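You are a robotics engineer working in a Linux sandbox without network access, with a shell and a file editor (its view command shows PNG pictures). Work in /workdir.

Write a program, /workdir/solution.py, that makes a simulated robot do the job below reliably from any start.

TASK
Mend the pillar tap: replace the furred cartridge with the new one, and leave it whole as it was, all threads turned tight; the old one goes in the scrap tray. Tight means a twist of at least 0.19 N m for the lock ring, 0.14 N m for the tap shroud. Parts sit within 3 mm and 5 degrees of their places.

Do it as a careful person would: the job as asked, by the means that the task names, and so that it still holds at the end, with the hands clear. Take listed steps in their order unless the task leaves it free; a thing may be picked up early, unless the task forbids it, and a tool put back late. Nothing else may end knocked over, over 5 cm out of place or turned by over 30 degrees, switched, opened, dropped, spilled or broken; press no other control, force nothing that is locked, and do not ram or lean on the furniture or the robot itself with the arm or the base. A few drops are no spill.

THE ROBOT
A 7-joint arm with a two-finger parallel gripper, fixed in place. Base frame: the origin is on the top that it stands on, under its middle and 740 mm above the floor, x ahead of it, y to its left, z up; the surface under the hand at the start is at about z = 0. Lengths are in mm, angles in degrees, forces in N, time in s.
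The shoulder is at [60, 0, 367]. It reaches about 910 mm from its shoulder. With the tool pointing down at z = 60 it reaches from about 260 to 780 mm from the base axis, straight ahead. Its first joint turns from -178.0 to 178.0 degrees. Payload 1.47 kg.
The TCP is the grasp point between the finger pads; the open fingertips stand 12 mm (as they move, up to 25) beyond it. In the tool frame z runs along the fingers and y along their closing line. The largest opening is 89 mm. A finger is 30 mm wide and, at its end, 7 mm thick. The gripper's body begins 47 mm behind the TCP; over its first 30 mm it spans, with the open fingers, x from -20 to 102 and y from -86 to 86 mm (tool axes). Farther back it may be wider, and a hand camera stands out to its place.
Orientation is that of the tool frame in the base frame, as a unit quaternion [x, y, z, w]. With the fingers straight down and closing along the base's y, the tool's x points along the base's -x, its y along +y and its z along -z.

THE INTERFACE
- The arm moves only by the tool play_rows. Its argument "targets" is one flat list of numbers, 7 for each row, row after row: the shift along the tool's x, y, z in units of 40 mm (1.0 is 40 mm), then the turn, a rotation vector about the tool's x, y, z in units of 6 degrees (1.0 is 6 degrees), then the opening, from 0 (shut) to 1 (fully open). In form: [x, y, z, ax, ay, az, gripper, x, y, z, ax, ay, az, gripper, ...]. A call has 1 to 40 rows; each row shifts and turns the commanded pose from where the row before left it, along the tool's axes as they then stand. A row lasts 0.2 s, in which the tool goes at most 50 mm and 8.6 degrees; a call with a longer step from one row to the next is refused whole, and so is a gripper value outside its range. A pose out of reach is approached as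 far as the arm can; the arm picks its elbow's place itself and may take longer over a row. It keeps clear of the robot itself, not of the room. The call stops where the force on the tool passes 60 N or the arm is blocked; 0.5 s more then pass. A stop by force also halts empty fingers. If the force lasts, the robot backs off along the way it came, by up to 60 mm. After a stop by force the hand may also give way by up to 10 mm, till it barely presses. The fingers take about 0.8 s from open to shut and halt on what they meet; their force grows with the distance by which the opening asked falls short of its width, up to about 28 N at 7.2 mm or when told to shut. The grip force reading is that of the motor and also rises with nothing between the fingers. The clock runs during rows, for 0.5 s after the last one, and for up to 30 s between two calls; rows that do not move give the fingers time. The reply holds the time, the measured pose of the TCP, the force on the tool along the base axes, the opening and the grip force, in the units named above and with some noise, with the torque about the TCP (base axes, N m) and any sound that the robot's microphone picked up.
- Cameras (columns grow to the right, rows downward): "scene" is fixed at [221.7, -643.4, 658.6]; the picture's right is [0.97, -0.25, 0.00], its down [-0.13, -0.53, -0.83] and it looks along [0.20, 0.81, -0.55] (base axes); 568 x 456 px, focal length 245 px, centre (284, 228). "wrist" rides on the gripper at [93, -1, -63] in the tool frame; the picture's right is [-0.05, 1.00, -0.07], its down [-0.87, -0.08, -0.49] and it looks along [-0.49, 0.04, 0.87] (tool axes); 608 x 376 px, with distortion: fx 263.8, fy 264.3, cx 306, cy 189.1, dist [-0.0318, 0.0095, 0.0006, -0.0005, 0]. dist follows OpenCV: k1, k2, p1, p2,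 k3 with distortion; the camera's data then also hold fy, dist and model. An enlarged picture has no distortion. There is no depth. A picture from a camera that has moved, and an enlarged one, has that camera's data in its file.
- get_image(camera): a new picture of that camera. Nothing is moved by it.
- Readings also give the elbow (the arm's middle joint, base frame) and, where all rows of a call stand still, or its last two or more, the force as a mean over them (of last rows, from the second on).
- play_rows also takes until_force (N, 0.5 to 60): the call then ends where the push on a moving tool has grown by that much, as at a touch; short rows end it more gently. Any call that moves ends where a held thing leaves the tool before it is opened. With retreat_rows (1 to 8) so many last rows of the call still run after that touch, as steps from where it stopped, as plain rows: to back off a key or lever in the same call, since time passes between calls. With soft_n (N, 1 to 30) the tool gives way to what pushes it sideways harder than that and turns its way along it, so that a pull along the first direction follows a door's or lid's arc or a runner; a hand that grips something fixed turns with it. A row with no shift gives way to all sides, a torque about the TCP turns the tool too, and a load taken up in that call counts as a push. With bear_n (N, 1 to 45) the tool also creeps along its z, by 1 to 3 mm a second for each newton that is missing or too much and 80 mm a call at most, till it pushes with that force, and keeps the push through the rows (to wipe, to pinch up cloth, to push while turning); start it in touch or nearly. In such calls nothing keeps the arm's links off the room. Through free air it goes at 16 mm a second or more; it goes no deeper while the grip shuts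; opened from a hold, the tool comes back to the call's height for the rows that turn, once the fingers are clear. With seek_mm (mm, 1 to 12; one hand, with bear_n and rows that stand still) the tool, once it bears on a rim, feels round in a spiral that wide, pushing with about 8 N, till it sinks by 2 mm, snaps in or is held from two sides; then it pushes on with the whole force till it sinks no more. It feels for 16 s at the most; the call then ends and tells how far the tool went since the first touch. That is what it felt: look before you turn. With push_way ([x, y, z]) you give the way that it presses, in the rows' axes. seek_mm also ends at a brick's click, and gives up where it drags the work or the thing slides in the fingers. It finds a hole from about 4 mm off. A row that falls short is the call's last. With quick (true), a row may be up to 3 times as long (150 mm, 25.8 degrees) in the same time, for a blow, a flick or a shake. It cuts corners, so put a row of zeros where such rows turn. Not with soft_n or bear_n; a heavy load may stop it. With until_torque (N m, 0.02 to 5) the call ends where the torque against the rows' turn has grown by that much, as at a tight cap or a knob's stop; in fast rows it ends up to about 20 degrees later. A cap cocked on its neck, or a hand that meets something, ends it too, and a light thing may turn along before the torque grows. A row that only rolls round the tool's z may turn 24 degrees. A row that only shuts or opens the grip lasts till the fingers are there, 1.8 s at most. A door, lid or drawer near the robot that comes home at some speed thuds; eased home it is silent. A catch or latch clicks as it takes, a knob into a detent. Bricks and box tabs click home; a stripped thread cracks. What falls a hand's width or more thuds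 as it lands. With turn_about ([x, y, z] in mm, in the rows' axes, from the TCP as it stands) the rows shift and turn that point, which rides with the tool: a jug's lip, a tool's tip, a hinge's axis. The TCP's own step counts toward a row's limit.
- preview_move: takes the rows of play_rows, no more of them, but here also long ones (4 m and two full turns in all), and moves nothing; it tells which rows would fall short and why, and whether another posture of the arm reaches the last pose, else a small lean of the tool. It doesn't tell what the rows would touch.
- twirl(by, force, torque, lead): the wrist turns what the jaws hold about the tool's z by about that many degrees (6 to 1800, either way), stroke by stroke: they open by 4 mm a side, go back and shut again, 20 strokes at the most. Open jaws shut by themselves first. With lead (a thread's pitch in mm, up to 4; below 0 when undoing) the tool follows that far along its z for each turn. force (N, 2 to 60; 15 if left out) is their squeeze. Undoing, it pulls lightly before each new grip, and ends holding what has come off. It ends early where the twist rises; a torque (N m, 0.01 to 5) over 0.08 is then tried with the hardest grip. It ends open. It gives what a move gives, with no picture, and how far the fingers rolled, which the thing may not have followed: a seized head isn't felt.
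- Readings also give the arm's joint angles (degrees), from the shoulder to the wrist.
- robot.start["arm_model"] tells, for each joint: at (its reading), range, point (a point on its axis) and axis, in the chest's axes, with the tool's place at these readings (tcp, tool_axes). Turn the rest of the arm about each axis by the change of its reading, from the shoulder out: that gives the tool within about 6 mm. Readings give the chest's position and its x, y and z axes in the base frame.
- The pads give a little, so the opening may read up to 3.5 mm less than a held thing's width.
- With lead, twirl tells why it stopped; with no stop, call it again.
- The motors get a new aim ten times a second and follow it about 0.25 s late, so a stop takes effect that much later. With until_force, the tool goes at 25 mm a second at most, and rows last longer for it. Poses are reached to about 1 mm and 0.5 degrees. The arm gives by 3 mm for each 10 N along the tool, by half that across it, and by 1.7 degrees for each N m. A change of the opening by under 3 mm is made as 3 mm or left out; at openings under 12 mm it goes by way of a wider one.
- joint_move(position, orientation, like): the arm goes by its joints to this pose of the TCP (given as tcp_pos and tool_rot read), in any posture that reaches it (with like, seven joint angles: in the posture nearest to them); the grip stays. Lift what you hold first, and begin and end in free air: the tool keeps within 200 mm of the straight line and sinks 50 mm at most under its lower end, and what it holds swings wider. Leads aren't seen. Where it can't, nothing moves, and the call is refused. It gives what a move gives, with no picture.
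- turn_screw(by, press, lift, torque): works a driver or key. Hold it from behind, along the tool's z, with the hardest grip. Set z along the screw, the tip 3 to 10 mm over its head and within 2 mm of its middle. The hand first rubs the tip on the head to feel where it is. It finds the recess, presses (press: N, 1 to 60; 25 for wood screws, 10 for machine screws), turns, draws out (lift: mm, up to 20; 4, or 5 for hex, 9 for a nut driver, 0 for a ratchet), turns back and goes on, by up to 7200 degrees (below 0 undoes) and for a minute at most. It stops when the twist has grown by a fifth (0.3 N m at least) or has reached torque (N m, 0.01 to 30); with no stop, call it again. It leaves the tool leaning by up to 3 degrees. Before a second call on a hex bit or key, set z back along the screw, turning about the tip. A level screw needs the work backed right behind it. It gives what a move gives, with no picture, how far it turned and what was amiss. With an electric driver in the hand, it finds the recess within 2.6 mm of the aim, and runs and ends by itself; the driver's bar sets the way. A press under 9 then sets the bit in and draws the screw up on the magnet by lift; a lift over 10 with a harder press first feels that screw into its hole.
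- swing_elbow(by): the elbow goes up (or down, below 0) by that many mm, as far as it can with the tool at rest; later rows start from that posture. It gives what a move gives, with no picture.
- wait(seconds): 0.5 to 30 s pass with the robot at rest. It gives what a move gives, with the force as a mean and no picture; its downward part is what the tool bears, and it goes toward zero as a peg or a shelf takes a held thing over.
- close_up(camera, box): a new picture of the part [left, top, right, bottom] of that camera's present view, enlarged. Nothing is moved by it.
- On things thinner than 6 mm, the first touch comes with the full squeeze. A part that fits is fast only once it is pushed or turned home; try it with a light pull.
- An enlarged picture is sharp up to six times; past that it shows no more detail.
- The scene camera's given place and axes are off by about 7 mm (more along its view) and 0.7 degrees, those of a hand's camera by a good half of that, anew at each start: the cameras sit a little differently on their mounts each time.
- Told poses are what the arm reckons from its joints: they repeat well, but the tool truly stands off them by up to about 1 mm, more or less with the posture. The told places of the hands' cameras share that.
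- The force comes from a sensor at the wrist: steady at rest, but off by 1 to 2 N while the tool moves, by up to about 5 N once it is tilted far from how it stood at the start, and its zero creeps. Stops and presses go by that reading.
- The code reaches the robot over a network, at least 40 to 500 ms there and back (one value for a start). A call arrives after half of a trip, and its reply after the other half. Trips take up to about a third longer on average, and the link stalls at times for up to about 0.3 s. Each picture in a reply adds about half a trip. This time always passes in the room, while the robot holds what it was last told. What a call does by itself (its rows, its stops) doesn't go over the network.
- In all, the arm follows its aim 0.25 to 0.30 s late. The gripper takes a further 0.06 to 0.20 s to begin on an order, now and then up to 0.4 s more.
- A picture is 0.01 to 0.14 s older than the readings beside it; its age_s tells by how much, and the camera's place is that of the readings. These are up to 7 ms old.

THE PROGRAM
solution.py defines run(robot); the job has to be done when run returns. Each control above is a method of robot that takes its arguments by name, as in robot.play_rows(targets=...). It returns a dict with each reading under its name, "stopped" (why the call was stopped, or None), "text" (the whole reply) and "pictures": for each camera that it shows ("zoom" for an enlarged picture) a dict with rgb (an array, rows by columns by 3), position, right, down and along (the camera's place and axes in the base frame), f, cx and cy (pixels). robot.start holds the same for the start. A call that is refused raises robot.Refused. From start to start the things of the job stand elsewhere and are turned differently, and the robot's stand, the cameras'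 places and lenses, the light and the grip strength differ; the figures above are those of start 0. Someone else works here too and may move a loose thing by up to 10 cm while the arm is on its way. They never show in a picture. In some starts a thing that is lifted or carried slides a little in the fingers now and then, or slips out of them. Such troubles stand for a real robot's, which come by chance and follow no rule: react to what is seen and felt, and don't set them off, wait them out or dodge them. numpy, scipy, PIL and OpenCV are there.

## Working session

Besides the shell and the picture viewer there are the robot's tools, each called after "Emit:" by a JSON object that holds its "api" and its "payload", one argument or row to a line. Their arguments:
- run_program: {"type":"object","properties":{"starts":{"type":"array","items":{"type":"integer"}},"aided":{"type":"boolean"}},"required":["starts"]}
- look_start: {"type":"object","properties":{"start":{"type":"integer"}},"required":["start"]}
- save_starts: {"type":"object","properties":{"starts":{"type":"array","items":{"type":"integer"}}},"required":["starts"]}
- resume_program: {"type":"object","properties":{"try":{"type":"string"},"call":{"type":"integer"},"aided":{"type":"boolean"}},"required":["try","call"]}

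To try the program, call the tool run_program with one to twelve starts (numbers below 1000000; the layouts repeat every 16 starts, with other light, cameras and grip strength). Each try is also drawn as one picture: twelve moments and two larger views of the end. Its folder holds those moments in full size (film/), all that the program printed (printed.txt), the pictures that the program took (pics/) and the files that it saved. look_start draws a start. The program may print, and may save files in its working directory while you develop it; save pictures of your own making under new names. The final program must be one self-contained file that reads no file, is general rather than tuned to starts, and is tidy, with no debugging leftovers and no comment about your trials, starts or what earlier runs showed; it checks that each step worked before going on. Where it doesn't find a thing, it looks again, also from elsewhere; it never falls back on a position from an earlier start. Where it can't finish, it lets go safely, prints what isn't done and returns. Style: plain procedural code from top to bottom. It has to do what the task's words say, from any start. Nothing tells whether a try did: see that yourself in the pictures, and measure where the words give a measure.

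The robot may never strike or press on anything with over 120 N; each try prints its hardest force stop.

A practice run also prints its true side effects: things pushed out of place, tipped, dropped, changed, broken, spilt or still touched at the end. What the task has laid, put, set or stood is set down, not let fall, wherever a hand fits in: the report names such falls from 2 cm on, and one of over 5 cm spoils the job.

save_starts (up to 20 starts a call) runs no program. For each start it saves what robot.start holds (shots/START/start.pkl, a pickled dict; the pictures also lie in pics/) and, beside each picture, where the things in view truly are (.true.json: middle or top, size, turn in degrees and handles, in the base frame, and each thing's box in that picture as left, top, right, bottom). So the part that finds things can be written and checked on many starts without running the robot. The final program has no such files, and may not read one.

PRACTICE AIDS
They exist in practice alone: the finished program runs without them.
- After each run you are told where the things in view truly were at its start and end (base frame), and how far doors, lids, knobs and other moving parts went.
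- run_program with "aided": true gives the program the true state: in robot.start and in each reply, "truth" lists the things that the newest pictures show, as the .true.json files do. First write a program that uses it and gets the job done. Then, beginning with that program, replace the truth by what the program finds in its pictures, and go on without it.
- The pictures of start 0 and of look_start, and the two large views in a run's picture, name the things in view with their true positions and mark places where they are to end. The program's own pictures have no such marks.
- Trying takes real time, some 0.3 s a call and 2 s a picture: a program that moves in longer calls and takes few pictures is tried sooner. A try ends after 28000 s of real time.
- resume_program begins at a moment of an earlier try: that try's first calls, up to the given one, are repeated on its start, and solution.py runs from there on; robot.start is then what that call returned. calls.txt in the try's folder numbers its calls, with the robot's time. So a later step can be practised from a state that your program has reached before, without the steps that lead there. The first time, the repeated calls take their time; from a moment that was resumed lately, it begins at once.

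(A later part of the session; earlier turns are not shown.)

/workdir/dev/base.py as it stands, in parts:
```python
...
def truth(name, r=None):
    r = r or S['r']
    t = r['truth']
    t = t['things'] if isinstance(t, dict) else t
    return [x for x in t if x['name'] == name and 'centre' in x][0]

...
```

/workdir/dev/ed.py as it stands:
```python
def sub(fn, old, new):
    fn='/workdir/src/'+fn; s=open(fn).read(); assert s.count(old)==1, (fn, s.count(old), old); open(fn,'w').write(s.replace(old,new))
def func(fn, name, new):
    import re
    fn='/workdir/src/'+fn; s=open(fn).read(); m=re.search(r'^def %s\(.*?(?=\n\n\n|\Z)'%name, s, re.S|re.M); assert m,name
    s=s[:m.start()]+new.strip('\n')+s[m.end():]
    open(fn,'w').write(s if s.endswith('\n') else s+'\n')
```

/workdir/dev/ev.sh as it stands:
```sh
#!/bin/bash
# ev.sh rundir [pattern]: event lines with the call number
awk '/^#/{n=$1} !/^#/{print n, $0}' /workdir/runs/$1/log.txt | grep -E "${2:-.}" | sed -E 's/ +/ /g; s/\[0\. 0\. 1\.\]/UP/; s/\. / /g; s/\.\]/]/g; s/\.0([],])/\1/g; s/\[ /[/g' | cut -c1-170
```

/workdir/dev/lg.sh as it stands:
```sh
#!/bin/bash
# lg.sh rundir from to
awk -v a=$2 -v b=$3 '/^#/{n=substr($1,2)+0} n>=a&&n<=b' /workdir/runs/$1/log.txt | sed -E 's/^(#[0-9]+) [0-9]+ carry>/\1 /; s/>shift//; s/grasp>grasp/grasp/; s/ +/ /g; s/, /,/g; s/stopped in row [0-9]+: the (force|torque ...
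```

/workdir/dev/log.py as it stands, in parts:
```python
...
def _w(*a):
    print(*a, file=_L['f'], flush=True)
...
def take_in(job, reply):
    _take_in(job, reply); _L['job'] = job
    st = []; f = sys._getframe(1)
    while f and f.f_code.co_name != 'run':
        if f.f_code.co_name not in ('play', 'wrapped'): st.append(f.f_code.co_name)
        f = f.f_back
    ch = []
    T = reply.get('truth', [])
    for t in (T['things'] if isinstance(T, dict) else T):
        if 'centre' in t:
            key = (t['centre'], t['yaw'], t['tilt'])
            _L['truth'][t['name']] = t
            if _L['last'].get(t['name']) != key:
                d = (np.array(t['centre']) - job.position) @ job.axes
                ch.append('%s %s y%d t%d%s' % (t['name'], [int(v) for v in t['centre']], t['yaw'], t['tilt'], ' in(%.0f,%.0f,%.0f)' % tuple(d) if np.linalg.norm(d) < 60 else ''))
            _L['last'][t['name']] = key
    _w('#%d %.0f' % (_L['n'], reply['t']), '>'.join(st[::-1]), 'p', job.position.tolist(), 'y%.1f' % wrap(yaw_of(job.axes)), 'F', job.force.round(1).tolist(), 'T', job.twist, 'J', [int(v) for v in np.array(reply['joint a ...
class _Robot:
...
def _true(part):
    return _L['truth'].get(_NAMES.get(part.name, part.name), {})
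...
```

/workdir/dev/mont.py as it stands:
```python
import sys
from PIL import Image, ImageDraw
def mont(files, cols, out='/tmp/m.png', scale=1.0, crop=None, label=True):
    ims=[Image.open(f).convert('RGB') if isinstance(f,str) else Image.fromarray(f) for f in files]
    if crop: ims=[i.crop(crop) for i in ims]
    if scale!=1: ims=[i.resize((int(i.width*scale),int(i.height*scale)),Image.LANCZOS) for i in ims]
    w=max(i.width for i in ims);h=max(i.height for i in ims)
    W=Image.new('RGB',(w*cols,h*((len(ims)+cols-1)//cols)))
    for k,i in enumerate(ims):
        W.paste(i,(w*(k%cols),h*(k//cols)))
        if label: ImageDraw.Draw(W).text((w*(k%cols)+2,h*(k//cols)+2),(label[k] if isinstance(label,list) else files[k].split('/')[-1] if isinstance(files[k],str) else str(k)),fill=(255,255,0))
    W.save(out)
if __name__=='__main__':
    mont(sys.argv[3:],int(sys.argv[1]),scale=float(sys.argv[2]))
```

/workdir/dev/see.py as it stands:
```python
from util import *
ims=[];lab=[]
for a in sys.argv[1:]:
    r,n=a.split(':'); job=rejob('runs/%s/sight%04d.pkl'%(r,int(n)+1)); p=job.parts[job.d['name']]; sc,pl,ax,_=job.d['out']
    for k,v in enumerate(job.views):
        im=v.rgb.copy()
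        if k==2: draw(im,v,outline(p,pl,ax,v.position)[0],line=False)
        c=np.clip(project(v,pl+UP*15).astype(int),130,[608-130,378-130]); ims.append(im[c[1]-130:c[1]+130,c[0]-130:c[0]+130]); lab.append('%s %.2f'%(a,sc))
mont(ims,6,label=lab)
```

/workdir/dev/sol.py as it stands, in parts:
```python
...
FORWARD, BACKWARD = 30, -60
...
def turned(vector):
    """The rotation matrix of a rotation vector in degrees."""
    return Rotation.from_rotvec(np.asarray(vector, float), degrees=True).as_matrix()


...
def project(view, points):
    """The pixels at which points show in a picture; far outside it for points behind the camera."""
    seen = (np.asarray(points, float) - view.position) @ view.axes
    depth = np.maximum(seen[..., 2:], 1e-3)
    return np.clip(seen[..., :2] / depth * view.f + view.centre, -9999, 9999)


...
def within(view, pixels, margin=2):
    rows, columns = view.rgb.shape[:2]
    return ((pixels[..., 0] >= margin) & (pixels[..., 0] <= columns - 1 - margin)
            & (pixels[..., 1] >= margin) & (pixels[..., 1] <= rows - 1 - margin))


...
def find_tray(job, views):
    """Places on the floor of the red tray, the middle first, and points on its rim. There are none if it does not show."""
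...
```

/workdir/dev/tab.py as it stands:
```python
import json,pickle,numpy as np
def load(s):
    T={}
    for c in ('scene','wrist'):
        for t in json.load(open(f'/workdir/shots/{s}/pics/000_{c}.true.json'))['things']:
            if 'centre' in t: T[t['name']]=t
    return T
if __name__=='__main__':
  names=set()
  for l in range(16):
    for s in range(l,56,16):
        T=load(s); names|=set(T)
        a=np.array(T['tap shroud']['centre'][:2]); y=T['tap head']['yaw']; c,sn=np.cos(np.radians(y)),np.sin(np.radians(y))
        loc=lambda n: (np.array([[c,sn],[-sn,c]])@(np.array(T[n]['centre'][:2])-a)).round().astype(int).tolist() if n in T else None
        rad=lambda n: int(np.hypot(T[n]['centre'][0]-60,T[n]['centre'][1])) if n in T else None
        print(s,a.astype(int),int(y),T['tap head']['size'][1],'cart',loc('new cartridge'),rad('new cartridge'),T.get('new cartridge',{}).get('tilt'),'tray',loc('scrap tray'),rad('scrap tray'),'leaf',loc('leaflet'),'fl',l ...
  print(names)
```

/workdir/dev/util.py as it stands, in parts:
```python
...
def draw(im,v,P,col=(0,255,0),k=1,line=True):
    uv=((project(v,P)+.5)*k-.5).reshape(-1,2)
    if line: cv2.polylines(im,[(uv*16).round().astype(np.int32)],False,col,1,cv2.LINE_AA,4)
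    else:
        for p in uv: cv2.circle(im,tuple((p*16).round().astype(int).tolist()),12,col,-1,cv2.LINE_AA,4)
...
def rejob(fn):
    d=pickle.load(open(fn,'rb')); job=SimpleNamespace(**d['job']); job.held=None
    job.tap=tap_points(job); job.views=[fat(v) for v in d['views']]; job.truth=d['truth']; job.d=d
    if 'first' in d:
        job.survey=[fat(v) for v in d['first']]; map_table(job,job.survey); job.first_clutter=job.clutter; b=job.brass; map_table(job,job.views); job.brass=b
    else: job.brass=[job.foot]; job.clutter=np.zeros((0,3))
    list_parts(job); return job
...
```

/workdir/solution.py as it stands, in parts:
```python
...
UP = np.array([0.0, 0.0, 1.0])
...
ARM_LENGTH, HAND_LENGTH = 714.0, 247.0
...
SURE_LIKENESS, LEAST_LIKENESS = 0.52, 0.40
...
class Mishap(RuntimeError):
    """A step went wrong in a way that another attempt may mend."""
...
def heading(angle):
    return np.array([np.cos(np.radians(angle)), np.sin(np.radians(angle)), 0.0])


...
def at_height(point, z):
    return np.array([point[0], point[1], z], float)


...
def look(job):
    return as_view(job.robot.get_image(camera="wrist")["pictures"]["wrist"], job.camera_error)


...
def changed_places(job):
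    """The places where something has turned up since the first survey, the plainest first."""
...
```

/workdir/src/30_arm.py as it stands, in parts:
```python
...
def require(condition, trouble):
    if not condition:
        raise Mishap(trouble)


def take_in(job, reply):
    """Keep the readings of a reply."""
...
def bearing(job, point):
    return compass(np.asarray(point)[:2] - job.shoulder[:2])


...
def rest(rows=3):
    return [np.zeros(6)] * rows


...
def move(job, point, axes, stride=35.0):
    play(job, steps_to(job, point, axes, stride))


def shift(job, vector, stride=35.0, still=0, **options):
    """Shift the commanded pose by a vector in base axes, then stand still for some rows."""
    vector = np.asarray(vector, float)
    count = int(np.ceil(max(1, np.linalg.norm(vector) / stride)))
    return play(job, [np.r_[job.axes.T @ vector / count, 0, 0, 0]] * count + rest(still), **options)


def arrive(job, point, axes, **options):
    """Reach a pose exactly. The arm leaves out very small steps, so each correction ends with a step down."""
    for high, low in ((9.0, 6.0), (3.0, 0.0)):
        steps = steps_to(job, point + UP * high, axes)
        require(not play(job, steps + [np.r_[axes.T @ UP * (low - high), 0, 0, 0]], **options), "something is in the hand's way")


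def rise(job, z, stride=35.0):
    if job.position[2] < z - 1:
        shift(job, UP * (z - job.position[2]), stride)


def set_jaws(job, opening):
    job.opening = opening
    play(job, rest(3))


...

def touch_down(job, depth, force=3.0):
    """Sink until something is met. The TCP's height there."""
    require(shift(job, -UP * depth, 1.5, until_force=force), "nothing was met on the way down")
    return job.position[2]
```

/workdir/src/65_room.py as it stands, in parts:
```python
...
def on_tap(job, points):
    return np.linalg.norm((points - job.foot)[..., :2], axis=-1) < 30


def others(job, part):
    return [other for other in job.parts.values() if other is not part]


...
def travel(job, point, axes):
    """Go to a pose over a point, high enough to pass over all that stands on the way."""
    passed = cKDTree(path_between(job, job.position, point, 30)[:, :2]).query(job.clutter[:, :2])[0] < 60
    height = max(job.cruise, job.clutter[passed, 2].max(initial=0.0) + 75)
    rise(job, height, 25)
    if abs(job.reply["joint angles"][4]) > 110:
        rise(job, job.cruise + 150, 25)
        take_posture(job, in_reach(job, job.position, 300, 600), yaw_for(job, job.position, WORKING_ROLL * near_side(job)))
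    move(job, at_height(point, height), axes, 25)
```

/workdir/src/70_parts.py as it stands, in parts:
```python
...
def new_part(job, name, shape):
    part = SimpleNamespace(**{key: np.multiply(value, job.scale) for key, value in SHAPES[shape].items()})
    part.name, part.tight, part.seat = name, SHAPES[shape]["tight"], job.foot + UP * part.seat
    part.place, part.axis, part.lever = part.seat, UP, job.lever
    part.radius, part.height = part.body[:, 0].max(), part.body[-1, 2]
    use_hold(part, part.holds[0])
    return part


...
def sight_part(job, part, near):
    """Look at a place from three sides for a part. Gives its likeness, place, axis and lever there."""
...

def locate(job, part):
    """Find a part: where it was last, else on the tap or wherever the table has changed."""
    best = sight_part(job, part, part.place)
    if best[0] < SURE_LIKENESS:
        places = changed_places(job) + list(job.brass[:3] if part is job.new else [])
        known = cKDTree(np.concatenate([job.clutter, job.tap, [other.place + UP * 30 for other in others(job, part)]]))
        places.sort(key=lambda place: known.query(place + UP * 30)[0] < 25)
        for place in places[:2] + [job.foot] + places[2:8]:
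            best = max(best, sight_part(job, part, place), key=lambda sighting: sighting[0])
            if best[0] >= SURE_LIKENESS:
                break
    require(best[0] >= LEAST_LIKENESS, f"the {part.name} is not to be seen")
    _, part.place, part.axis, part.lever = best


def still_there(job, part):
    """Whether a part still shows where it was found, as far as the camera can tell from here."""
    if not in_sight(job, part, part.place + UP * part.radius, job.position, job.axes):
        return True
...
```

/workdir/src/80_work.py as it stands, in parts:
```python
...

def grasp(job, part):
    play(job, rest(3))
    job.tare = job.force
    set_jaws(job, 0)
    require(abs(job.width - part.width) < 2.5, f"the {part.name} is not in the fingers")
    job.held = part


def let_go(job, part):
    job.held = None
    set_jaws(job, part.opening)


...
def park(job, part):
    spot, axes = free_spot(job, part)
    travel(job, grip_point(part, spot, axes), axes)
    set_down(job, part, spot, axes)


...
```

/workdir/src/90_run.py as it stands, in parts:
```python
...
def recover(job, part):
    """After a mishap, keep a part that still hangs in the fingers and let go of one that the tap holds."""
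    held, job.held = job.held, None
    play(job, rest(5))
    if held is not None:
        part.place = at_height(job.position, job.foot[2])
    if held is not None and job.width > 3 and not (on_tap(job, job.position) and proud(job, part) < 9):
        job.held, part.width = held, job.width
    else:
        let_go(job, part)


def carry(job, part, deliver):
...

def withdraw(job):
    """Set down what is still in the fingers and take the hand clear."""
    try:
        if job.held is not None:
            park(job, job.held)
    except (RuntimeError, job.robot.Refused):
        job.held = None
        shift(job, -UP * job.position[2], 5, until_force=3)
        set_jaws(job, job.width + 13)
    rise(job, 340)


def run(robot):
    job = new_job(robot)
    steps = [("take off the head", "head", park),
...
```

```bash
cd /workdir && python3 -c "
import pickle,numpy as np
s=pickle.load(open('shots/0/start.pkl','rb'))
print(s['arm_model']['range'])" && cat > dev/t.py <<'EOF'
from ed import *
sub('30_arm.py','''def touch_down(job, depth, force=3.0):''','''def lift_elbow(job):
    """Swing the elbow back up if it has sunk to one side, as it does while the wrist rolls to and fro."""
    aside = heading(bearing(job, job.position - job.axes[:, 2] * HAND_LENGTH) + 90)
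    if abs((job.reply["elbow"] - job.shoulder) @ aside) > 60:
        take_in(job, job.robot.swing_elbow(by=300))


def touch_down(job, depth, force=3.0):''')
sub('65_room.py','''    if abs(job.reply["joint angles"][4]) > 110:
''','''    lift_elbow(job)
    if np.abs(job.reply["joint angles"])[[2, 4]].max() > 110:
''')
sub('65_room.py','''    move(job, at_height(point, height), axes, 25)
''','''    move(job, at_height(point, height), axes, 25)
    lift_elbow(job)
''')
sub('80_work.py','''    let_go(job, part)
    arrive(job, at_height(job.foot, height)''','''    let_go(job, part)
    lift_elbow(job)
    arrive(job, at_height(job.foot, height)''')
func('70_parts.py','locate','''
def locate(job, part):
    """Find a part: where it was last, else on the tap or wherever the table has changed."""
    sightings = [sight_part(job, part, part.place)]
    if sightings[0][0] < SURE_LIKENESS:
        places = changed_places(job) + list(job.brass[:3] if part is job.new else [])
        parts, things = cKDTree([other.place for other in others(job, part)]), cKDTree(np.concatenate([job.clutter, job.tap]))
        places = [place for place in places if 190 < np.linalg.norm((place - job.shoulder)[:2]) < 850]
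        places.sort(key=lambda place: (parts.query(place)[0] < 25, things.query(place + UP * 50)[0] < 20))
        for place in places[:2] + [job.foot] + places[2:8]:
            sightings.append(sight_part(job, part, place))
            if sightings[-1][0] >= SURE_LIKENESS:
                break
    sightings = [sighting for sighting in sightings if sighting[0] >= LEAST_LIKENESS]
    require(sightings, f"the {part.name} is not to be seen")
    _, part.place, part.axis, part.lever = max(sightings, key=lambda sighting: sighting[0] - 0.1 * sum(
        np.linalg.norm(sighting[1] - place) < 15 for place in part.missed_at))
''')
sub('70_parts.py','''    part.place, part.axis, part.lever = part.seat, UP, job.lever
''','''    part.place, part.axis, part.lever, part.missed_at = part.seat, UP, job.lever, []
''')
func('80_work.py','grasp','''
def grasp(job, part):
    play(job, rest(3))
    job.tare = job.force
    set_jaws(job, 0)
    if abs(job.width - part.width) > 2.5:
        part.missed_at.append(part.place)
        raise Mishap(f"the {part.name} is not in the fingers")
    job.held = part
''')
func('90_run.py','withdraw','''
def withdraw(job):
    """Set down what is still in the fingers and take the hand clear."""
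    try:
        if job.held is not None:
            recover(job, job.held)
        if job.held is not None:
            park(job, job.held)
    except (RuntimeError, job.robot.Refused):
        job.held = None
        shift(job, -UP * job.position[2], 5, until_force=3)
        set_jaws(job, job.width + 13)
    rise(job, 340)
''')
EOF
python3 dev/t.py && cat > dev/drop.py <<'EOF'


_D = dict(rng=None, left=None, done=set())
_play = play
def play(job, steps, **options):
    if _D['rng'] is None:
        _D['rng'] = np.random.default_rng(int(abs(job.camera.f) * 1000) + SEED)
    part, rng = job.held, _D['rng']
    st = []; f = sys._getframe(1)
    while f: st.append(f.f_code.co_name); f = f.f_back
    if part is None or options or not ('travel' in st or 'rise' in st):
        if part is None: _D['left'] = None
        return _play(job, steps, **options)
    key = (part.name, bool(on_tap(job, job.new.place)))
    if key not in _D['done']:
        _D['done'].add(key)
        if rng.random() < PDROP[part.name]:
            _D['left'] = rng.uniform(10, 170) if on_tap(job, part.place) else rng.uniform(40, 280)
    if _D['left'] is not None:
        for k, s in enumerate(steps):
            _D['left'] -= np.linalg.norm(s[:3])
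            if _D['left'] < 0:
                _D['left'] = None
                _play(job, steps[:k + 1]); job.held = None
                job.opening = part.width + 5; p0 = job.position
                _play(job, (steps[k + 1:] + rest(4))[:4]); job.opening = 0; _play(job, rest(6)); look(job); _play(job, rest(1))
                t = _true(part); _w('DROP', part.name, (p0 - job.foot).round(), '->', (np.array(t.get('centre', job.foot)) - job.foot).round(), t.get('tilt'))
                job.held = part
                return _play(job, rest(1))
    return _play(job, steps)
SEED = 1
PDROP = {'head': 0.0, 'shroud': 0.0, 'lock ring': 0.0, 'furred cartridge': 0.6, 'new cartridge': 1.0}
EOF
sed -i "s/\[\[2, 4, 5, 6\]\]\]/[[0, 1, 2, 4, 5, 6]]]/" dev/log.py && dev/build.sh dev/log.py dev/drop.py && python3 -c "import ast;ast.parse(open('solution.py').read())"
```

```text
[[-175.0, 175.0], [-116.0, 118.0], [-175.0, 175.0], [-3.0, 181.0], [-175.0, 175.0], [-95.0, 178.0], [-175.0, 175.0]]
```

Emit:
{"api": "run_program", "payload": {
  "starts": [53,1,2,8,11,13],
  "aided": true
}}

```text
start 53: the program ran to its end; ended at 1310 s after 710 calls; force stops 0; side effects: old cartridge was dropped, not set down; picture: runs/032_start53/film.png
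truly, at the start (base frame, mm): new cartridge middle [333.0, 347.0, 24.0], turned 176.0 degrees; tap shroud middle [340.0, 269.0, 124.0], turned -150.0 degrees; tap head middle [350.0, 254.0, 159.0], turned 33.0 degrees; scrap tray top [529.0, 336.0, -5.0], turned -75.0 degrees; leaflet middle [217.0, 503.0, 121.0], turned 43.0 degrees; hand wash flask middle [41.0, 281.0, 51.0], turned 56.0 degrees
truly, at the end (base frame, mm): new cartridge middle [333.0, 347.0, 24.0], turned 176.0 degrees; lock ring middle [420.0, 27.0, -1.0], turned -160.0 degrees; tap shroud middle [600.0, 176.0, 8.0], turned 5.0 degrees; tap head middle [466.0, 148.0, 9.0], turned -122.0 degrees; scrap tray top [530.0, 334.0, -5.0], turned -74.0 degrees; leaflet middle [217.0, 503.0, 121.0], turned 43.0 degrees; scrap tray middle [530.0, 334.0, 4.0], turned -74.0 degrees; hand wash flask middle [41.0, 281.0, 51.0], turned 56.0 degrees
Trying again, as the furred cartridge slipped
Trying again, as the furred cartridge is not in the fingers
Trying again, as the furred cartridge is not to be seen
Trying again, as the furred cartridge is not in the fingers
Trying again, as the furred cartridge is not in the fingers
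Stopped, as the furred cartridge is not to be seen. Not done: put the furred cartridge in the scrap tray; push in the new cartridge; screw the lock ring tight; screw the shroud tight; snap on the head.

start 1: the program ran to its end; ended at 1283 s after 672 calls; force stops 0; side effects: old cartridge was dropped, not set down; picture: runs/032_start1/film.png
truly, at the start (base frame, mm): new cartridge middle [462.0, 184.0, 25.0], turned -49.0 degrees; tap shroud middle [364.0, 108.0, 122.0], turned 98.0 degrees; tap head middle [367.0, 91.0, 157.0], turned 10.0 degrees; scrap tray top [546.0, 108.0, -3.0], turned -14.0 degrees; shampoo flask middle [293.0, -141.0, 53.0], turned -17.0 degrees; scrap tray middle [546.0, 108.0, 6.0], turned -14.0 degrees
truly, at the end (base frame, mm): new cartridge middle [462.0, 184.0, 25.0], turned -49.0 degrees; lock ring middle [644.0, -33.0, 1.0], turned -78.0 degrees; tap shroud middle [394.0, -52.0, 10.0], turned -3.0 degrees; tap head middle [529.0, -35.0, 10.0], turned 164.0 degrees; furred cartridge middle [571.0, 174.0, 3.0], turned -124.0 degrees; scrap tray top [558.0, 112.0, -3.0], turned -15.0 degrees; scrap tray middle [558.0, 112.0, 6.0], turned -15.0 degrees; leaflet middle [347.0, 352.0, 133.0], turned 16.0 degrees
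Trying again, as the furred cartridge slipped
Trying again, as something is in the hand's way
Trying again, as something is in the hand's way
Trying again, as something is in the hand's way
Trying again, as something is in the hand's way
Stopped, as something is in the hand's way. Not done: put the furred cartridge in the scrap tray; push in the new cartridge; screw the lock ring tight; screw the shroud tight; snap on the head.

start 2: the program ran to its end; ended at 1154 s after 680 calls; force stops 0; side effects: old cartridge on the floor; old cartridge was dropped, not set down; picture: runs/032_start2/film.png
truly, at the start (base frame, mm): new cartridge middle [431.0, -306.0, 23.0], turned -110.0 degrees; tap shroud middle [297.0, -276.0, 119.0], turned -43.0 degrees; tap head middle [285.0, -289.0, 155.0], turned -43.0 degrees; scrap tray top [355.0, -423.0, -6.0], turned 124.0 degrees; leaflet middle [483.0, -51.0, 117.0], turned -48.0 degrees; hand wash flask middle [184.0, 66.0, 50.0], turned -11.0 degrees
truly, at the end (base frame, mm): new cartridge middle [431.0, -306.0, 23.0], turned -110.0 degrees; lock ring middle [236.0, -557.0, -2.0], turned 93.0 degrees; tap shroud middle [136.0, -326.0, 7.0], turned 109.0 degrees; tap head middle [213.0, -441.0, 8.0], turned 77.0 degrees; scrap tray top [355.0, -423.0, -6.0], turned 124.0 degrees; scrap tray middle [355.0, -423.0, 2.0], turned 124.0 degrees; leaflet middle [483.0, -51.0, 117.0], turned -48.0 degrees; shampoo flask middle [-1.0, -367.0, 50.0], turned -92.0 degrees
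Trying again, as the furred cartridge slipped
Trying again, as the furred cartridge is not in the fingers
Trying again, as the furred cartridge is not in the fingers
Trying again, as the furred cartridge is not in the fingers
Trying again, as the furred cartridge is not in the fingers
Stopped, as the furred cartridge is not in the fingers. Not done: put the furred cartridge in the scrap tray; push in the new cartridge; screw the lock ring tight; screw the shroud tight; snap on the head.

start 8: the program ran to its end; ended at 660 s after 328 calls; force stops 0; side effects: none; picture: runs/032_start8/film.png
truly, at the start (base frame, mm): new cartridge middle [461.0, -5.0, 24.0], turned -173.0 degrees; tap shroud middle [529.0, 82.0, 119.0], turned -109.0 degrees; tap head middle [531.0, 65.0, 152.0], turned 7.0 degrees; scrap tray top [721.0, 184.0, -3.0], turned -80.0 degrees; shampoo flask middle [434.0, -174.0, 52.0], turned 20.0 degrees
truly, at the end (base frame, mm): new cartridge middle [556.0, 13.0, 3.0], turned -76.0 degrees; lock ring middle [369.0, -69.0, 0.0], turned -105.0 degrees; tap shroud middle [639.0, -169.0, 9.0], turned -134.0 degrees; tap head middle [565.0, -75.0, 9.0], turned 101.0 degrees; furred cartridge middle [722.0, 183.0, 28.0], turned -79.0 degrees; scrap tray top [721.0, 184.0, -3.0], turned -80.0 degrees; shampoo flask middle [434.0, -174.0, 52.0], turned 20.0 degrees; scrap tray middle [721.0, 184.0, 5.0], turned -80.0 degrees; hand wash flask middle [263.0, 193.0, 52.0], turned 11.0 degrees; leaflet middle [517.0, 390.0, 132.0], turned 7.0 degrees
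Trying again, as the new cartridge slipped
Trying again, as the new cartridge is not in the fingers
Trying again, as the hand cannot get at the new cartridge
Trying again, as the hand cannot get at the new cartridge
Trying again, as the hand cannot get at the new cartridge
Stopped, as the hand cannot get at the new cartridge. Not done: push in the new cartridge; screw the lock ring tight; screw the shroud tight; snap on the head.

start 11: the program ran to its end; ended at 1335 s after 586 calls; force stops 0; side effects: none; picture: runs/032_start11/film.png
truly, at the start (base frame, mm): new cartridge middle [615.0, -55.0, 33.0], turned 151.0 degrees; tap shroud middle [501.0, -100.0, 135.0], turned -12.0 degrees; tap head middle [498.0, -118.0, 172.0], turned -12.0 degrees; scrap tray top [779.0, -225.0, 3.0], turned -167.0 degrees; hand wash flask middle [270.0, 151.0, 59.0], turned 10.0 degrees
truly, at the end (base frame, mm): tap shroud middle [501.0, -100.0, 135.0], turned 96.0 degrees; tap head middle [498.0, -118.0, 172.0], turned -11.0 degrees; furred cartridge middle [738.0, -214.0, 37.0], turned -96.0 degrees; scrap tray top [780.0, -229.0, 3.0], turned -166.0 degrees; leaflet middle [655.0, 89.0, 131.0], turned -12.0 degrees; shampoo flask middle [286.0, -312.0, 59.0], turned 20.0 degrees
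Trying again, as the new cartridge slipped
The tap is mended.

start 13: the program ran to its end; ended at 1414 s after 683 calls; force stops 0; side effects: none; picture: runs/032_start13/film.png
truly, at the start (base frame, mm): new cartridge middle [645.0, 12.0, 23.0], turned -178.0 degrees; tap shroud middle [461.0, 9.0, 114.0], turned -10.0 degrees; tap head middle [458.0, -8.0, 148.0], turned -10.0 degrees; scrap tray top [688.0, -108.0, -4.0], turned 90.0 degrees; shampoo flask middle [259.0, -211.0, 52.0], turned -79.0 degrees
truly, at the end (base frame, mm): new cartridge middle [651.0, 39.0, 2.0], turned -136.0 degrees; lock ring middle [432.0, -281.0, -1.0], turned 176.0 degrees; tap shroud middle [561.0, -241.0, 8.0], turned -37.0 degrees; tap head middle [468.0, -158.0, 8.0], turned 98.0 degrees; furred cartridge middle [690.0, -126.0, 6.0], turned 169.0 degrees; scrap tray top [692.0, -128.0, -4.0], turned 82.0 degrees; leaflet middle [596.0, 246.0, 118.0], turned -7.0 degrees; scrap tray middle [692.0, -128.0, 4.0], turned 82.0 degrees
Trying again, as the furred cartridge slipped
Trying again, as the new cartridge slipped
Stopped, as the new cartridge could not be taken the right way. Not done: push in the new cartridge; screw the lock ring tight; screw the shroud tight; snap on the head.
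```

```bash
cd /workdir && for s in 53 1 2 8 11 13; do echo "== $s"; dev/ev.sh 032_start$s 'DROP|SIGHT.*cartridge|CHOOSE.*cartridge' | sed 's/ cartridge//' | head -14 | cut -c1-130; done
```

```text
== 53
#173 CHOOSE_HOLD furred (0, 41, 90)
#198 DROP furred [69 32 246] -> [0 0 0] None
#210 SIGHT furred [467 321 -9] -> 0.29 [483.3 347.2 -5.1] [0.14 -0.99 0 ] true None None None
#235 SIGHT furred [301 251 35] -> 0.31 [322.9 266.3 35.4] UP true [955, 434, 2] -130.0 90
#244 SIGHT furred [55 287 -9] -> 0.23 [54 262.8 -9.1] [-0.53 -0.85 0 ] true [955, 434, 2] -130.0 90
#253 SIGHT furred [340 269 -9] -> 0.40 TAP [-0.5 -0.75 -2.5 ] UP true [955, 434, 2] -130.0 90
#263 SIGHT furred [409 29 -9] -> 0.00 [410 26.3 -9.1] UP true [955, 434, 2] -130.0 90
#272 SIGHT furred [487 128 -9] -> 0.00 [482.2 134.1 -9.1] UP true [955, 434, 2] -130.0 90
#281 SIGHT furred [589 176 -9] -> 0.00 [597.9 175.7 -9.1] UP true [955, 434, 2] -130.0 90
#290 SIGHT furred [331 347 -9] -> 0.00 [332.6 345.9 -9.1] UP true [955, 434, 2] -130.0 90
#290 CHOOSE_HOLD furred (0, 41, 90)
#307 SIGHT furred [339 268 93] -> 0.40 TAP [-0.5 -0.75 -2.5 ] UP true [955, 434, 2] -130.0 90
#334 SIGHT furred [304 248 35] -> 0.32 [322.9 266.3 35.4] UP true [955, 434, 2] -130.0 90
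#344 SIGHT furred [10 293 -9] -> 0.22 [33.4 277.9 -9.1] [-0.41 0.91 0 ] true [955, 434, 2] -130.0 90
== 1
#181 CHOOSE_HOLD furred (0, 40, 90)
#206 DROP furred [23 2 244] -> [206 64 11] 90
#217 SIGHT furred [480 114 -7] -> 0.33 [499 137.5 -2.9] [-0.45 -0.89 0 ] true [571, 173, 4] -126.0 90
#242 SIGHT furred [551 184 -7] -> 0.52 [571.2 174 -6.9] [0.8 -0.6 0 ] true [571, 173, 4] -126.0 90
#252 SIGHT furred [89 232 -7] -> 0.36 [63.7 253.1 -6.9] [-0.77 0.64 0 ] true [571, 173, 4] -126.0 90
#262 SIGHT furred [365 109 -7] -> 0.44 TAP [5.75 -6.5 0 ] UP true [571, 173, 4] -126.0 90
#271 SIGHT furred [86 274 -7] -> 0.20 [93.6 262.8 -6.9] [0.1 0.99 0 ] true [571, 173, 4] -126.0 90
#283 SIGHT furred [323 97 37] -> 0.34 [349.3 119.2 36.5] UP true [571, 173, 4] -126.0 90
#294 SIGHT furred [20 340 -7] -> 0.17 [2.5 315.3 -6.9] [-0.91 0.41 0 ] true [571, 173, 4] -126.0 90
#303 SIGHT furred [62 343 -7] -> 0.15 [38.1 317.5 -6.9] [-0.73 0.68 0 ] true [571, 173, 4] -126.0 90
#312 SIGHT furred [-31 334 -7] -> 0.19 [-7.8 321.5 -6.9] [0.91 -0.42 0 ] true [571, 173, 4] -126.0 90
#321 SIGHT furred [32 388 -7] -> 0.21 [31.1 411.8 -6.9] [-0.64 0.77 0 ] true [571, 173, 4] -126.0 90
#321 CHOOSE_HOLD furred (-16, 26, 124)
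#339 SIGHT furred [571 174 -7] -> 0.51 [570.9 174.2 -6.9] [0.8 -0.6 0 ] true [571, 173, 4] -126.0 90
== 2
#196 CHOOSE_HOLD furred (0, 40, 90)
#221 DROP furred [7 -14 245] -> [0 0 0] None
#232 SIGHT furred [330 -348 -10] -> 0.40 [342.6 -372.1 -6.2] [-0.94 -0.34 0 ] true None None None
#257 SIGHT furred [276 186 -10] -> 0.18 [289.7 176.6 -10.2] [0.1 0.99 0 ] true None None None
#267 SIGHT furred [123 -330 -10] -> 0.00 [137 -328.4 -10.2] UP true None None None
#277 SIGHT furred [297 -276 -10] -> 0.45 TAP [1 -0.75 -2.5 ] UP true None None None
#286 SIGHT furred [201 -426 -10] -> 0.28 [218 -433.7 -10.2] [0.75 -0.66 0 ] true None None None
#296 SIGHT furred [228 -555 -10] -> 0.00 [244.7 -559.8 -10.2] UP true None None None
#305 SIGHT furred [438 -306 -10] -> 0.00 [430.5 -306 -10.2] UP true None None None
#305 CHOOSE_HOLD furred (0, 40, 90)
#322 SIGHT furred [298 -277 89] -> 0.44 TAP [0 -0.25 -2.5 ] UP true None None None
#348 SIGHT furred [306 -237 33] -> 0.37 [306.3 -263.9 33.3] UP true None None None
#358 SIGHT furred [306 -339 33] -> 0.30 [327.3 -339.2 -10.2] [-0.72 0.69 0 ] true None None None
#367 SIGHT furred [297 -276 -10] -> 0.45 TAP [1 -0.75 -2 ] UP true None None None
== 8
#181 CHOOSE_HOLD furred (0, 39, 90)
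#220 SIGHT new [460 -6 -8] -> 0.63 [459.5 -5 -8.4] UP true [461, -5, 24] -173.0 0
#220 CHOOSE_HOLD new (0, 39, -110)
#235 DROP new [-69 -87 200] -> [20 -73 11] 90
#246 SIGHT new [459 -4 -8] -> 0.15 [485.4 20.2 -8.4] [-0.99 -0.14 0 ] true [548, 9, 3] -80.0 90
#271 SIGHT new [534 7 -8] -> 0.61 [546.2 9.3 -8.4] [0.98 0.17 0 ] true [548, 9, 3] -80.0 90
#271 CHOOSE_HOLD new (-40, 31, 99)
#291 SIGHT new [546 9 -8] -> 0.61 [553.8 13.3 -8.4] [0.97 0.24 0 ] true [556, 13, 3] -76.0 90
#302 SIGHT new [554 13 -8] -> 0.61 [554 13.2 -8.4] [0.97 0.24 0 ] true [556, 13, 3] -76.0 90
#313 SIGHT new [554 13 -8] -> 0.60 [553.8 13.2 -8.4] [0.97 0.24 0 ] true [556, 13, 3] -76.0 90
#324 SIGHT new [554 13 -8] -> 0.60 [553.8 13.2 -8.4] [0.97 0.24 0 ] true [556, 13, 3] -76.0 90
== 11
#181 CHOOSE_HOLD furred (0, 60, 90)
#220 SIGHT new [614 -56 -1] -> 0.67 [615.8 -54.9 -1.2] UP true [615, -55, 33] 151.0 0
#220 CHOOSE_HOLD new (0, 42, -90)
#236 DROP new [109 42 247] -> [207 -60 11] 90
#247 SIGHT new [591 -68 -1] -> 0.29 [564.4 -64.6 -1.2] UP true [709, -160, 10] 19.0 90
#273 SIGHT new [715 -166 -1] -> 0.68 [709.7 -159.4 -1.2] [-0.33 0.95 0 ] true [709, -160, 10] 19.0 90
#273 CHOOSE_HOLD new (0, 28, -57)
#298 SIGHT new [462 -440 -1] -> 0.68 [464.2 -441.8 -1.2] [-0.73 -0.68 0 ] true [463, -442, 10] 132.0 90
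#298 CHOOSE_HOLD new (30, 28, -89)
#323 SIGHT new [462 -440 -1] -> 0.68 [462.2 -440.6 -1.2] UP true [461, -441, 33] -6.0 0
#323 CHOOSE_HOLD new (0, 42, 90)
#370 SIGHT new [502 -100 -1] -> 0.61 TAP [-0.75 -0.25 -2 ] UP true [500, -100, 140] 28.0 0
== 13
#163 CHOOSE_HOLD furred (0, 38, 90)
#185 DROP furred [60 -21 240] -> [0 0 0] None
#198 SIGHT furred [595 -49 -9] -> 0.12 [570.7 -36 -8.6] [0.89 0.45 0 ] true None None None
#225 SIGHT furred [773 6 -9] -> 0.54 [786.4 16.6 -8.6] [0.81 0.59 0 ] true [787, 17, 2] -53.0 90
#225 CHOOSE_HOLD furred (-8, 25, 35)
#254 SIGHT new [645 13 -9] -> 0.57 [644.4 11.6 -8.6] UP true [645, 12, 23] -178.0 0
#254 CHOOSE_HOLD new (0, 38, 90)
#268 DROP new [182 3 221] -> [93 14 11] 90
#279 SIGHT new [644 12 -9] -> 0.15 [617.4 26.6 -8.6] [0.98 -0.17 0 ] true [554, 23, 2] -98.0 90
#307 SIGHT new [560 24 -9] -> 0.57 [554.3 23.6 -8.6] [-0.99 0.14 0 ] true [554, 23, 2] -98.0 90
#307 CHOOSE_HOLD new (24, 25, -11)
#333 SIGHT new [651 39 -9] -> 0.55 [651.8 39.3 -8.6] [-0.99 0.12 0 ] true [651, 40, 2] -96.0 90
#333 CHOOSE_HOLD new (0, 25, -11)
#358 SIGHT new [651 39 -9] -> 0.55 [651.3 40 -8.6] [0.81 -0.59 0 ] true [651, 39, 2] 54.0 90
```

```bash
cd /workdir && cat > dev/slips.py <<'EOF'
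import re,glob,sys
for fn in sorted(glob.glob('runs/%s/log.txt'%(sys.argv[1] if len(sys.argv)>1 else '*'))):
    L=open(fn).read().split('\n'); g=None
    for i,l in enumerate(L):
        m=re.match(r'#(\d+) (\d+) (\S+) p \[(.*?)\]',l)
        if not m: continue
        if 'grasp' in m[3] and 'set_jaws' in m[3]: g=m
        if 'left the tool' in l:
            print(fn[5:-8],m[1],m[3][-32:],'dt',int(m[2])-int(g[2]),'from',g[4],'at',m[4],'|',l.split('|')[1][:60], '||', L[i+1].split('|')[-1][:50])
EOF
python3 dev/slips.py; ls runs/*/log.txt | wc -l
```

```text
025_start0 65 park>set_down>travel>move dt 15 from 468.8, 88.7, 175.4 at 469.0, 85.1, 235.1 |   || 
025_start7 252 sh_in>pick_up>pick_up>rise>shift dt 2 from 347.3, 103.1, 56.7 at 346.9, 103.6, 86.9 |  new cartridge [330, 104, 30] y37 t7 in(2,16,57) || 
50Traceback (most recent call last):
  File "/workdir/dev/slips.py", line 9, in <module>
    print(fn[5:-8],m[1],m[3][-32:],'dt',int(m[2])-int(g[2]),'from',g[4],'at',m[4],'|',l.split('|')[1][:60], '||', L[i+1].split('|')[-1][:50])
                                                      ~^^^
TypeError: 'NoneType' object is not subscriptable
```

```bash
cd /workdir && dev/lg.sh 032_start1 322 330 J; dev/lg.sh 032_start8 272 283 J; dev/ev.sh 032_start13 'CHOOSE' | tail -14 | tr '\n' ';'; python3 dev/see.py 032_start1:242 032_start8:271 032_start13:307 032_start13:333
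```

```text
#323 pick_up>travel>move p [578.4,169.6,237.6] y-36.9 F [-0.1,0.7,0.2] T 0.02 J [35,29,-27,26,72,-144] w 34.4 | 
#324 pick_up>arrive p [577.7,168.1,69.5] y-36.9 F [0.6,0.5,0.3] T 0.03 J [31,45,-20,33,54,-151] w 34.4 | 
#325 pick_up>arrive p [577.6,168.7,63.5] y-37.2 F [-0.8,0.5,0.0] T 0.0 J [32,47,-21,35,54,-152] w 34.4 | 
LAST LOOK 0.57 [-0.5 0. 0. ]
STILL_THERE furred cartridge 1.0
#327 pick_up>arrive p [579.6,169.2,46.1] y-37.1 F [0.3,0.4,0.5] T 0.02 J [31,49,-20,35,53,-152] w 34.4 STOP | scrap tray [549,109,6] y-14 t0
#328 recover p [578.2,168.9,46.0] y-37.1 F [0.4,0.3,0.0] T 0.01 J [31,49,-20,35,53,-152] w 34.4 | 
#329 recover>let_go>set_jaws p [578.2,168.9,45.9] y-37.1 F [0.4,0.2,0.0] T 0.01 J [31,49,-20,35,53,-152] w 34.4 | 
#330 locate>sight_part>sight_part>travel>rise p [578.6,168.2,237.9] y-37.1 F [0.4,0.2,0.1] T 0.01 J [33,29,-25,24,72,-143] w 34.4 | 
#273 pick_up>travel>move p [550.4,-7.1,236.8] y-79.4 F [-0.3,0.3,0.8] T 0.0 J [-13,23,-2,37,75,-134] w 75.6 | 
#274 pick_up>arrive p [549.2,-8.4,65.0] y-80.5 F [-0.5,0.3,1.1] T -0.02 J [-15,42,0,42,58,-146] w 75.6 | 
#275 pick_up>arrive p [549.2,-7.2,58.6] y-79.9 F [-0.3,0.1,0.8] T -0.01 J [-15,43,0,42,58,-146] w 75.6 | 
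LAST LOOK 0.65 [0.5 0.5 0. ]
STILL_THERE new cartridge 1.0
#277 pick_up>arrive p [548.5,-8.0,24.9] y-79.9 F [0.0,0.3,1.0] T 0.02 J [-14,48,0,43,56,-148] w 75.6 | 
#278 pick_up>arrive p [549.9,-7.9,19.2] y-80.0 F [0.3,0.4,1.0] T 0.04 J [-14,49,0,44,55,-149] w 75.6 | 
#279 pick_up>grasp p [549.8,-7.2,18.9] y-80.0 F [-0.1,0.5,1.0] T 0.01 J [-14,49,0,44,55,-149] w 75.6 | 
#280 pick_up>grasp>set_jaws p [549.8,-8.0,19.9] y-79.8 F [-0.7,0.0,2.8] T 0.0 J [-14,49,0,44,56,-149] w 45.9 | new cartridge [556,13,3] y-76 t90 in(4,10,26)
#281 recover p [549.8,-8.0,19.9] y-79.8 F [-1.1,-0.0,3.9] T 0.01 J [-14,49,0,44,56,-149] w 45.9 | 
#282 recover>let_go>set_jaws p [549.0,-7.8,18.8] y-79.8 F [-0.3,0.2,1.5] T 0.0 J [-15,49,0,44,56,-149] w 75.9 | 
#283 locate>sight_part>sight_part>travel>rise p [548.7,-7.4,236.8] y-79.9 F [-0.3,0.3,0.8] T -0.02 J [-15,22,0,36,74,-134] w 75.9 | 
#333 CHOOSE_HOLD new cartridge (0, 25, -11);#358 CHOOSE_HOLD new cartridge (0, 25, -40);#383 CHOOSE_HOLD new cartridge (0, 25, 128);#408 CHOOSE_HOLD new cartridge (0, 25, 129);#433 CHOOSE_HOLD new cartridge (0, 25, 130);#458 CHOOSE_HOLD new cartridge (0, 25, 128);#484 CHOOSE_HOLD new cartridge (0, 25, 130);#509 CHOOSE_HOLD new cartridge (0, 25, 128);#535 CHOOSE_HOLD new cartridge (0, 25, 129);#561 CHOOSE_HOLD new cartridge (0, 25, 130);#587 CHOOSE_HOLD new cartridge (0, 25, 129);#612 CHOOSE_HOLD new cartridge (0, 25, 128);#638 CHOOSE_HOLD new cartridge (0, 25, 130);#663 CHOOSE_HOLD new cartridge (0, 25, 130);
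```

View /tmp/m.png

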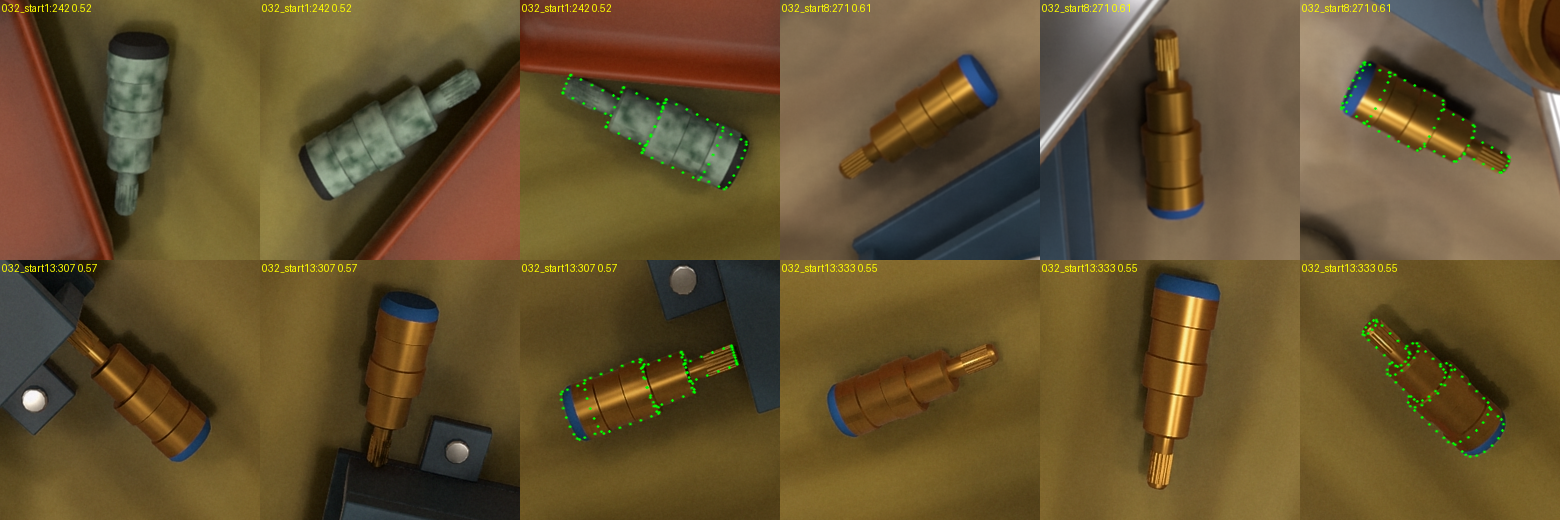

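```bash
cd /workdir && sed -i "s/if 'grasp' in m\[3\] and 'set_jaws' in m\[3\]: g=m/if 'grasp' in m[3] or 'set_jaws' in m[3]: g=m/; s/if 'left the tool' in l:/if 'left the tool' in l and g:/" dev/slips.py && python3 dev/slips.py | cut -c1-230; grep -l slipped runs/02[5-8]*/printed.txt runs/030*/printed.txt; python3 - <<'EOF'
import re,glob
# slides: changes of the in-hand offset between calls while carried
for fn in sorted(glob.glob('/workdir/runs/02[5-8]*/log.txt')+glob.glob('/workdir/runs/030*/log.txt')):
    last=None;out=[]
    for l in open(fn):
        m=re.match(r'#(\d+) (\d+) (\S+) p \[(.*?)\]',l)
        if not m: continue
        if 'grasp' in m[3] or 'let_go' in m[3]: last=None; t0=int(m[2])
        k=re.search(r'\| (?:.*; )?([a-z ]+) \[[^]]*\] y\S+ t(\d+) in\((\S+),(\S+),(\S+)\)',l)
        if k and ('travel' in m[3] or 'rise' in m[3] or 'arrive' in m[3] or 'grasp' in m[3] or 'pull_out' in m[3]) and any(x in m[3] for x in('park','scrap','lower_on','pick_up>rise','grasp','pull_out')) and 'set_down>rise' not in m[3]:
            z=int(k[5])
            if last and last[0]==k[1] and z-last[1]>=3: out.append('%s %s +%d dt%d'%(k[1].strip(),m[3][-24:],z-last[1],int(m[2])-t0))
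            last=(k[1],z)
    if out: print(fn[14:-8],out)
EOF
```

```text
025_start0 65 park>set_down>travel>move dt 15 from 468.8, 88.7, 175.4 at 469.0, 85.1, 235.1 |   || 
025_start7 252 sh_in>pick_up>pick_up>rise>shift dt 2 from 347.3, 103.1, 56.7 at 346.9, 103.6, 86.9 |  new cartridge [330, 104, 30] y37 t7 in(2,16,57) || 
026_start22 108 rise>shift dt 1 from 595.4, 31.4, 58.1 at 594.3, 32.0, 159.2 |  new cartridge [569, -32, 6] y159 t90 ||  
026_start29 94 rise>shift dt 2 from 644.6, 11.5, 52.8 at 644.9, 11.7, 226.7 |  new cartridge [663, 6, 26] y-138 t30 ||  new cartridge [680, -1, 2] y-110 t90
028_start0 228 sh_in>lower_on>travel>rise>shift dt 2 from 614.6, 177.9, 59.8 at 614.3, 177.7, 95.1 |  new cartridge [606, 177, 32] y-100 t0 ||  
029_start2 105 carry>park>travel>move dt 13 from 296.6, -276.7, 167.2 at 294.4, -278.6, 236.1 |  tap head [285, -289, 156] y-42 t0 ||  
029_start2 250 carry>park>travel>move dt 18 from 296.7, -276.2, 144.5 at 290.9, -277.5, 235.9 |   ||  
029_start8 96 carry>park>travel>rise>shift dt 14 from 528.6, 81.9, 165.1 at 528.8, 81.9, 236.4 |  tap head [537, 67, 153] y25 t0 ||  
030_start48 227 carry>pick_up>rise>shift dt 1 from 614.7, 178.7, 60.2 at 614.0, 179.0, 90.3 |  new cartridge [610, 180, 32] y-84 t0 in(-0,4,58) ||  
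030_start51 227 carry>pick_up>rise>shift dt 1 from 657.6, 155.5, 58.2 at 657.6, 155.6, 88.7 |  new cartridge [659, 155, 31] y-117 t2 in(0,-2,58) ||  new cartridge [658, 155, 31] y-117 t0 in(0,-1,58)
030_start51 250 rry>push_in>lower_on>travel>move dt 6 from 658.8, 156.4, 57.8 at 561.5, 118.2, 242.9 |  new cartridge [581, 108, 18] y21 t74 ||  new cartridge [708, 128, 10] y7 t90
runs/028_start0/printed.txt
runs/030_start48/printed.txt
runs/030_start51/printed.txt
028_start0 ['lock ring _on>lower_on>travel>move +3 dt7']
028_start7 ['tap head k_up>pull_out>ease>shift +15 dt10']
030_start48 ['new cartridge carry>pick_up>rise>shift +30 dt1']
030_start51 ['new cartridge carry>pick_up>rise>shift +31 dt1']
```

```bash
cd /workdir
cat > dev/t2.py <<'EOF'
from util import *
ims=[];lab=[]
for fn in [sorted(glob.glob('runs/%s/survey*.pkl'%r))[0] for r in ('032_start1','032_start8','032_start11','032_start13','032_start2','030_start51')]:
    job=rejob(fn); t=job.truth['scrap tray']; fl,rim=find_tray(job,job.views)
    d=(rim-t['centre'])@turned(UP*t['yaw']); print(fn[5:17],t['size'],t.get('foot_top_z'),job.foot[2].round(1),d.min(0),d.max(0))
    v=max(job.views,key=lambda v:within(v,project(v,rim),30).mean()-np.linalg.norm(v.position-rim.mean(0))/1000)
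    im=cv2.resize(v.rgb,None,fx=3,fy=3,interpolation=cv2.INTER_CUBIC); draw(im,v,rim,k=3,line=False)
    c=np.clip((project(v,rim.mean(0))*3).astype(int),200,[608*3-200,376*3-200]); ims.append(im[c[1]-200:c[1]+200,c[0]-200:c[0]+200]); lab.append(fn[5:17])
mont(ims,3,label=lab)
EOF
python3 dev/t2.py
```

```text
032_start1/s [120.0, 96.0, 26.0] [-7.0, 19.0] -6.9 [-60.55 -48.21  10.1 ] [62.67 51.73 10.1 ]
032_start8/s [117.0, 87.0, 25.0] [-8.0, 18.0] -8.4 [-60.87 -49.7    9.6 ] [61.47 44.61  9.6 ]
032_start11/ [130.0, 97.0, 25.0] [-1.0, 24.0] -1.2 [-71.95 -56.04  10.8 ] [68.74 50.67 10.8 ]
032_start13/ [118.0, 90.0, 24.0] [-8.0, 16.0] -8.6 [-59.66 -48.47  10.4 ] [60.22 51.24 10.4 ]
032_start2/s [119.0, 85.0, 24.0] [-10.0, 14.0] -10.2 [-59.81 -44.14  10.8 ] [60.28 43.62 10.8 ]
030_start51/ [123.0, 90.0, 23.0] [0.0, 23.0] -0.6 [-67.84 -44.44  11.4 ] [64.36 48.64 11.4 ]
```

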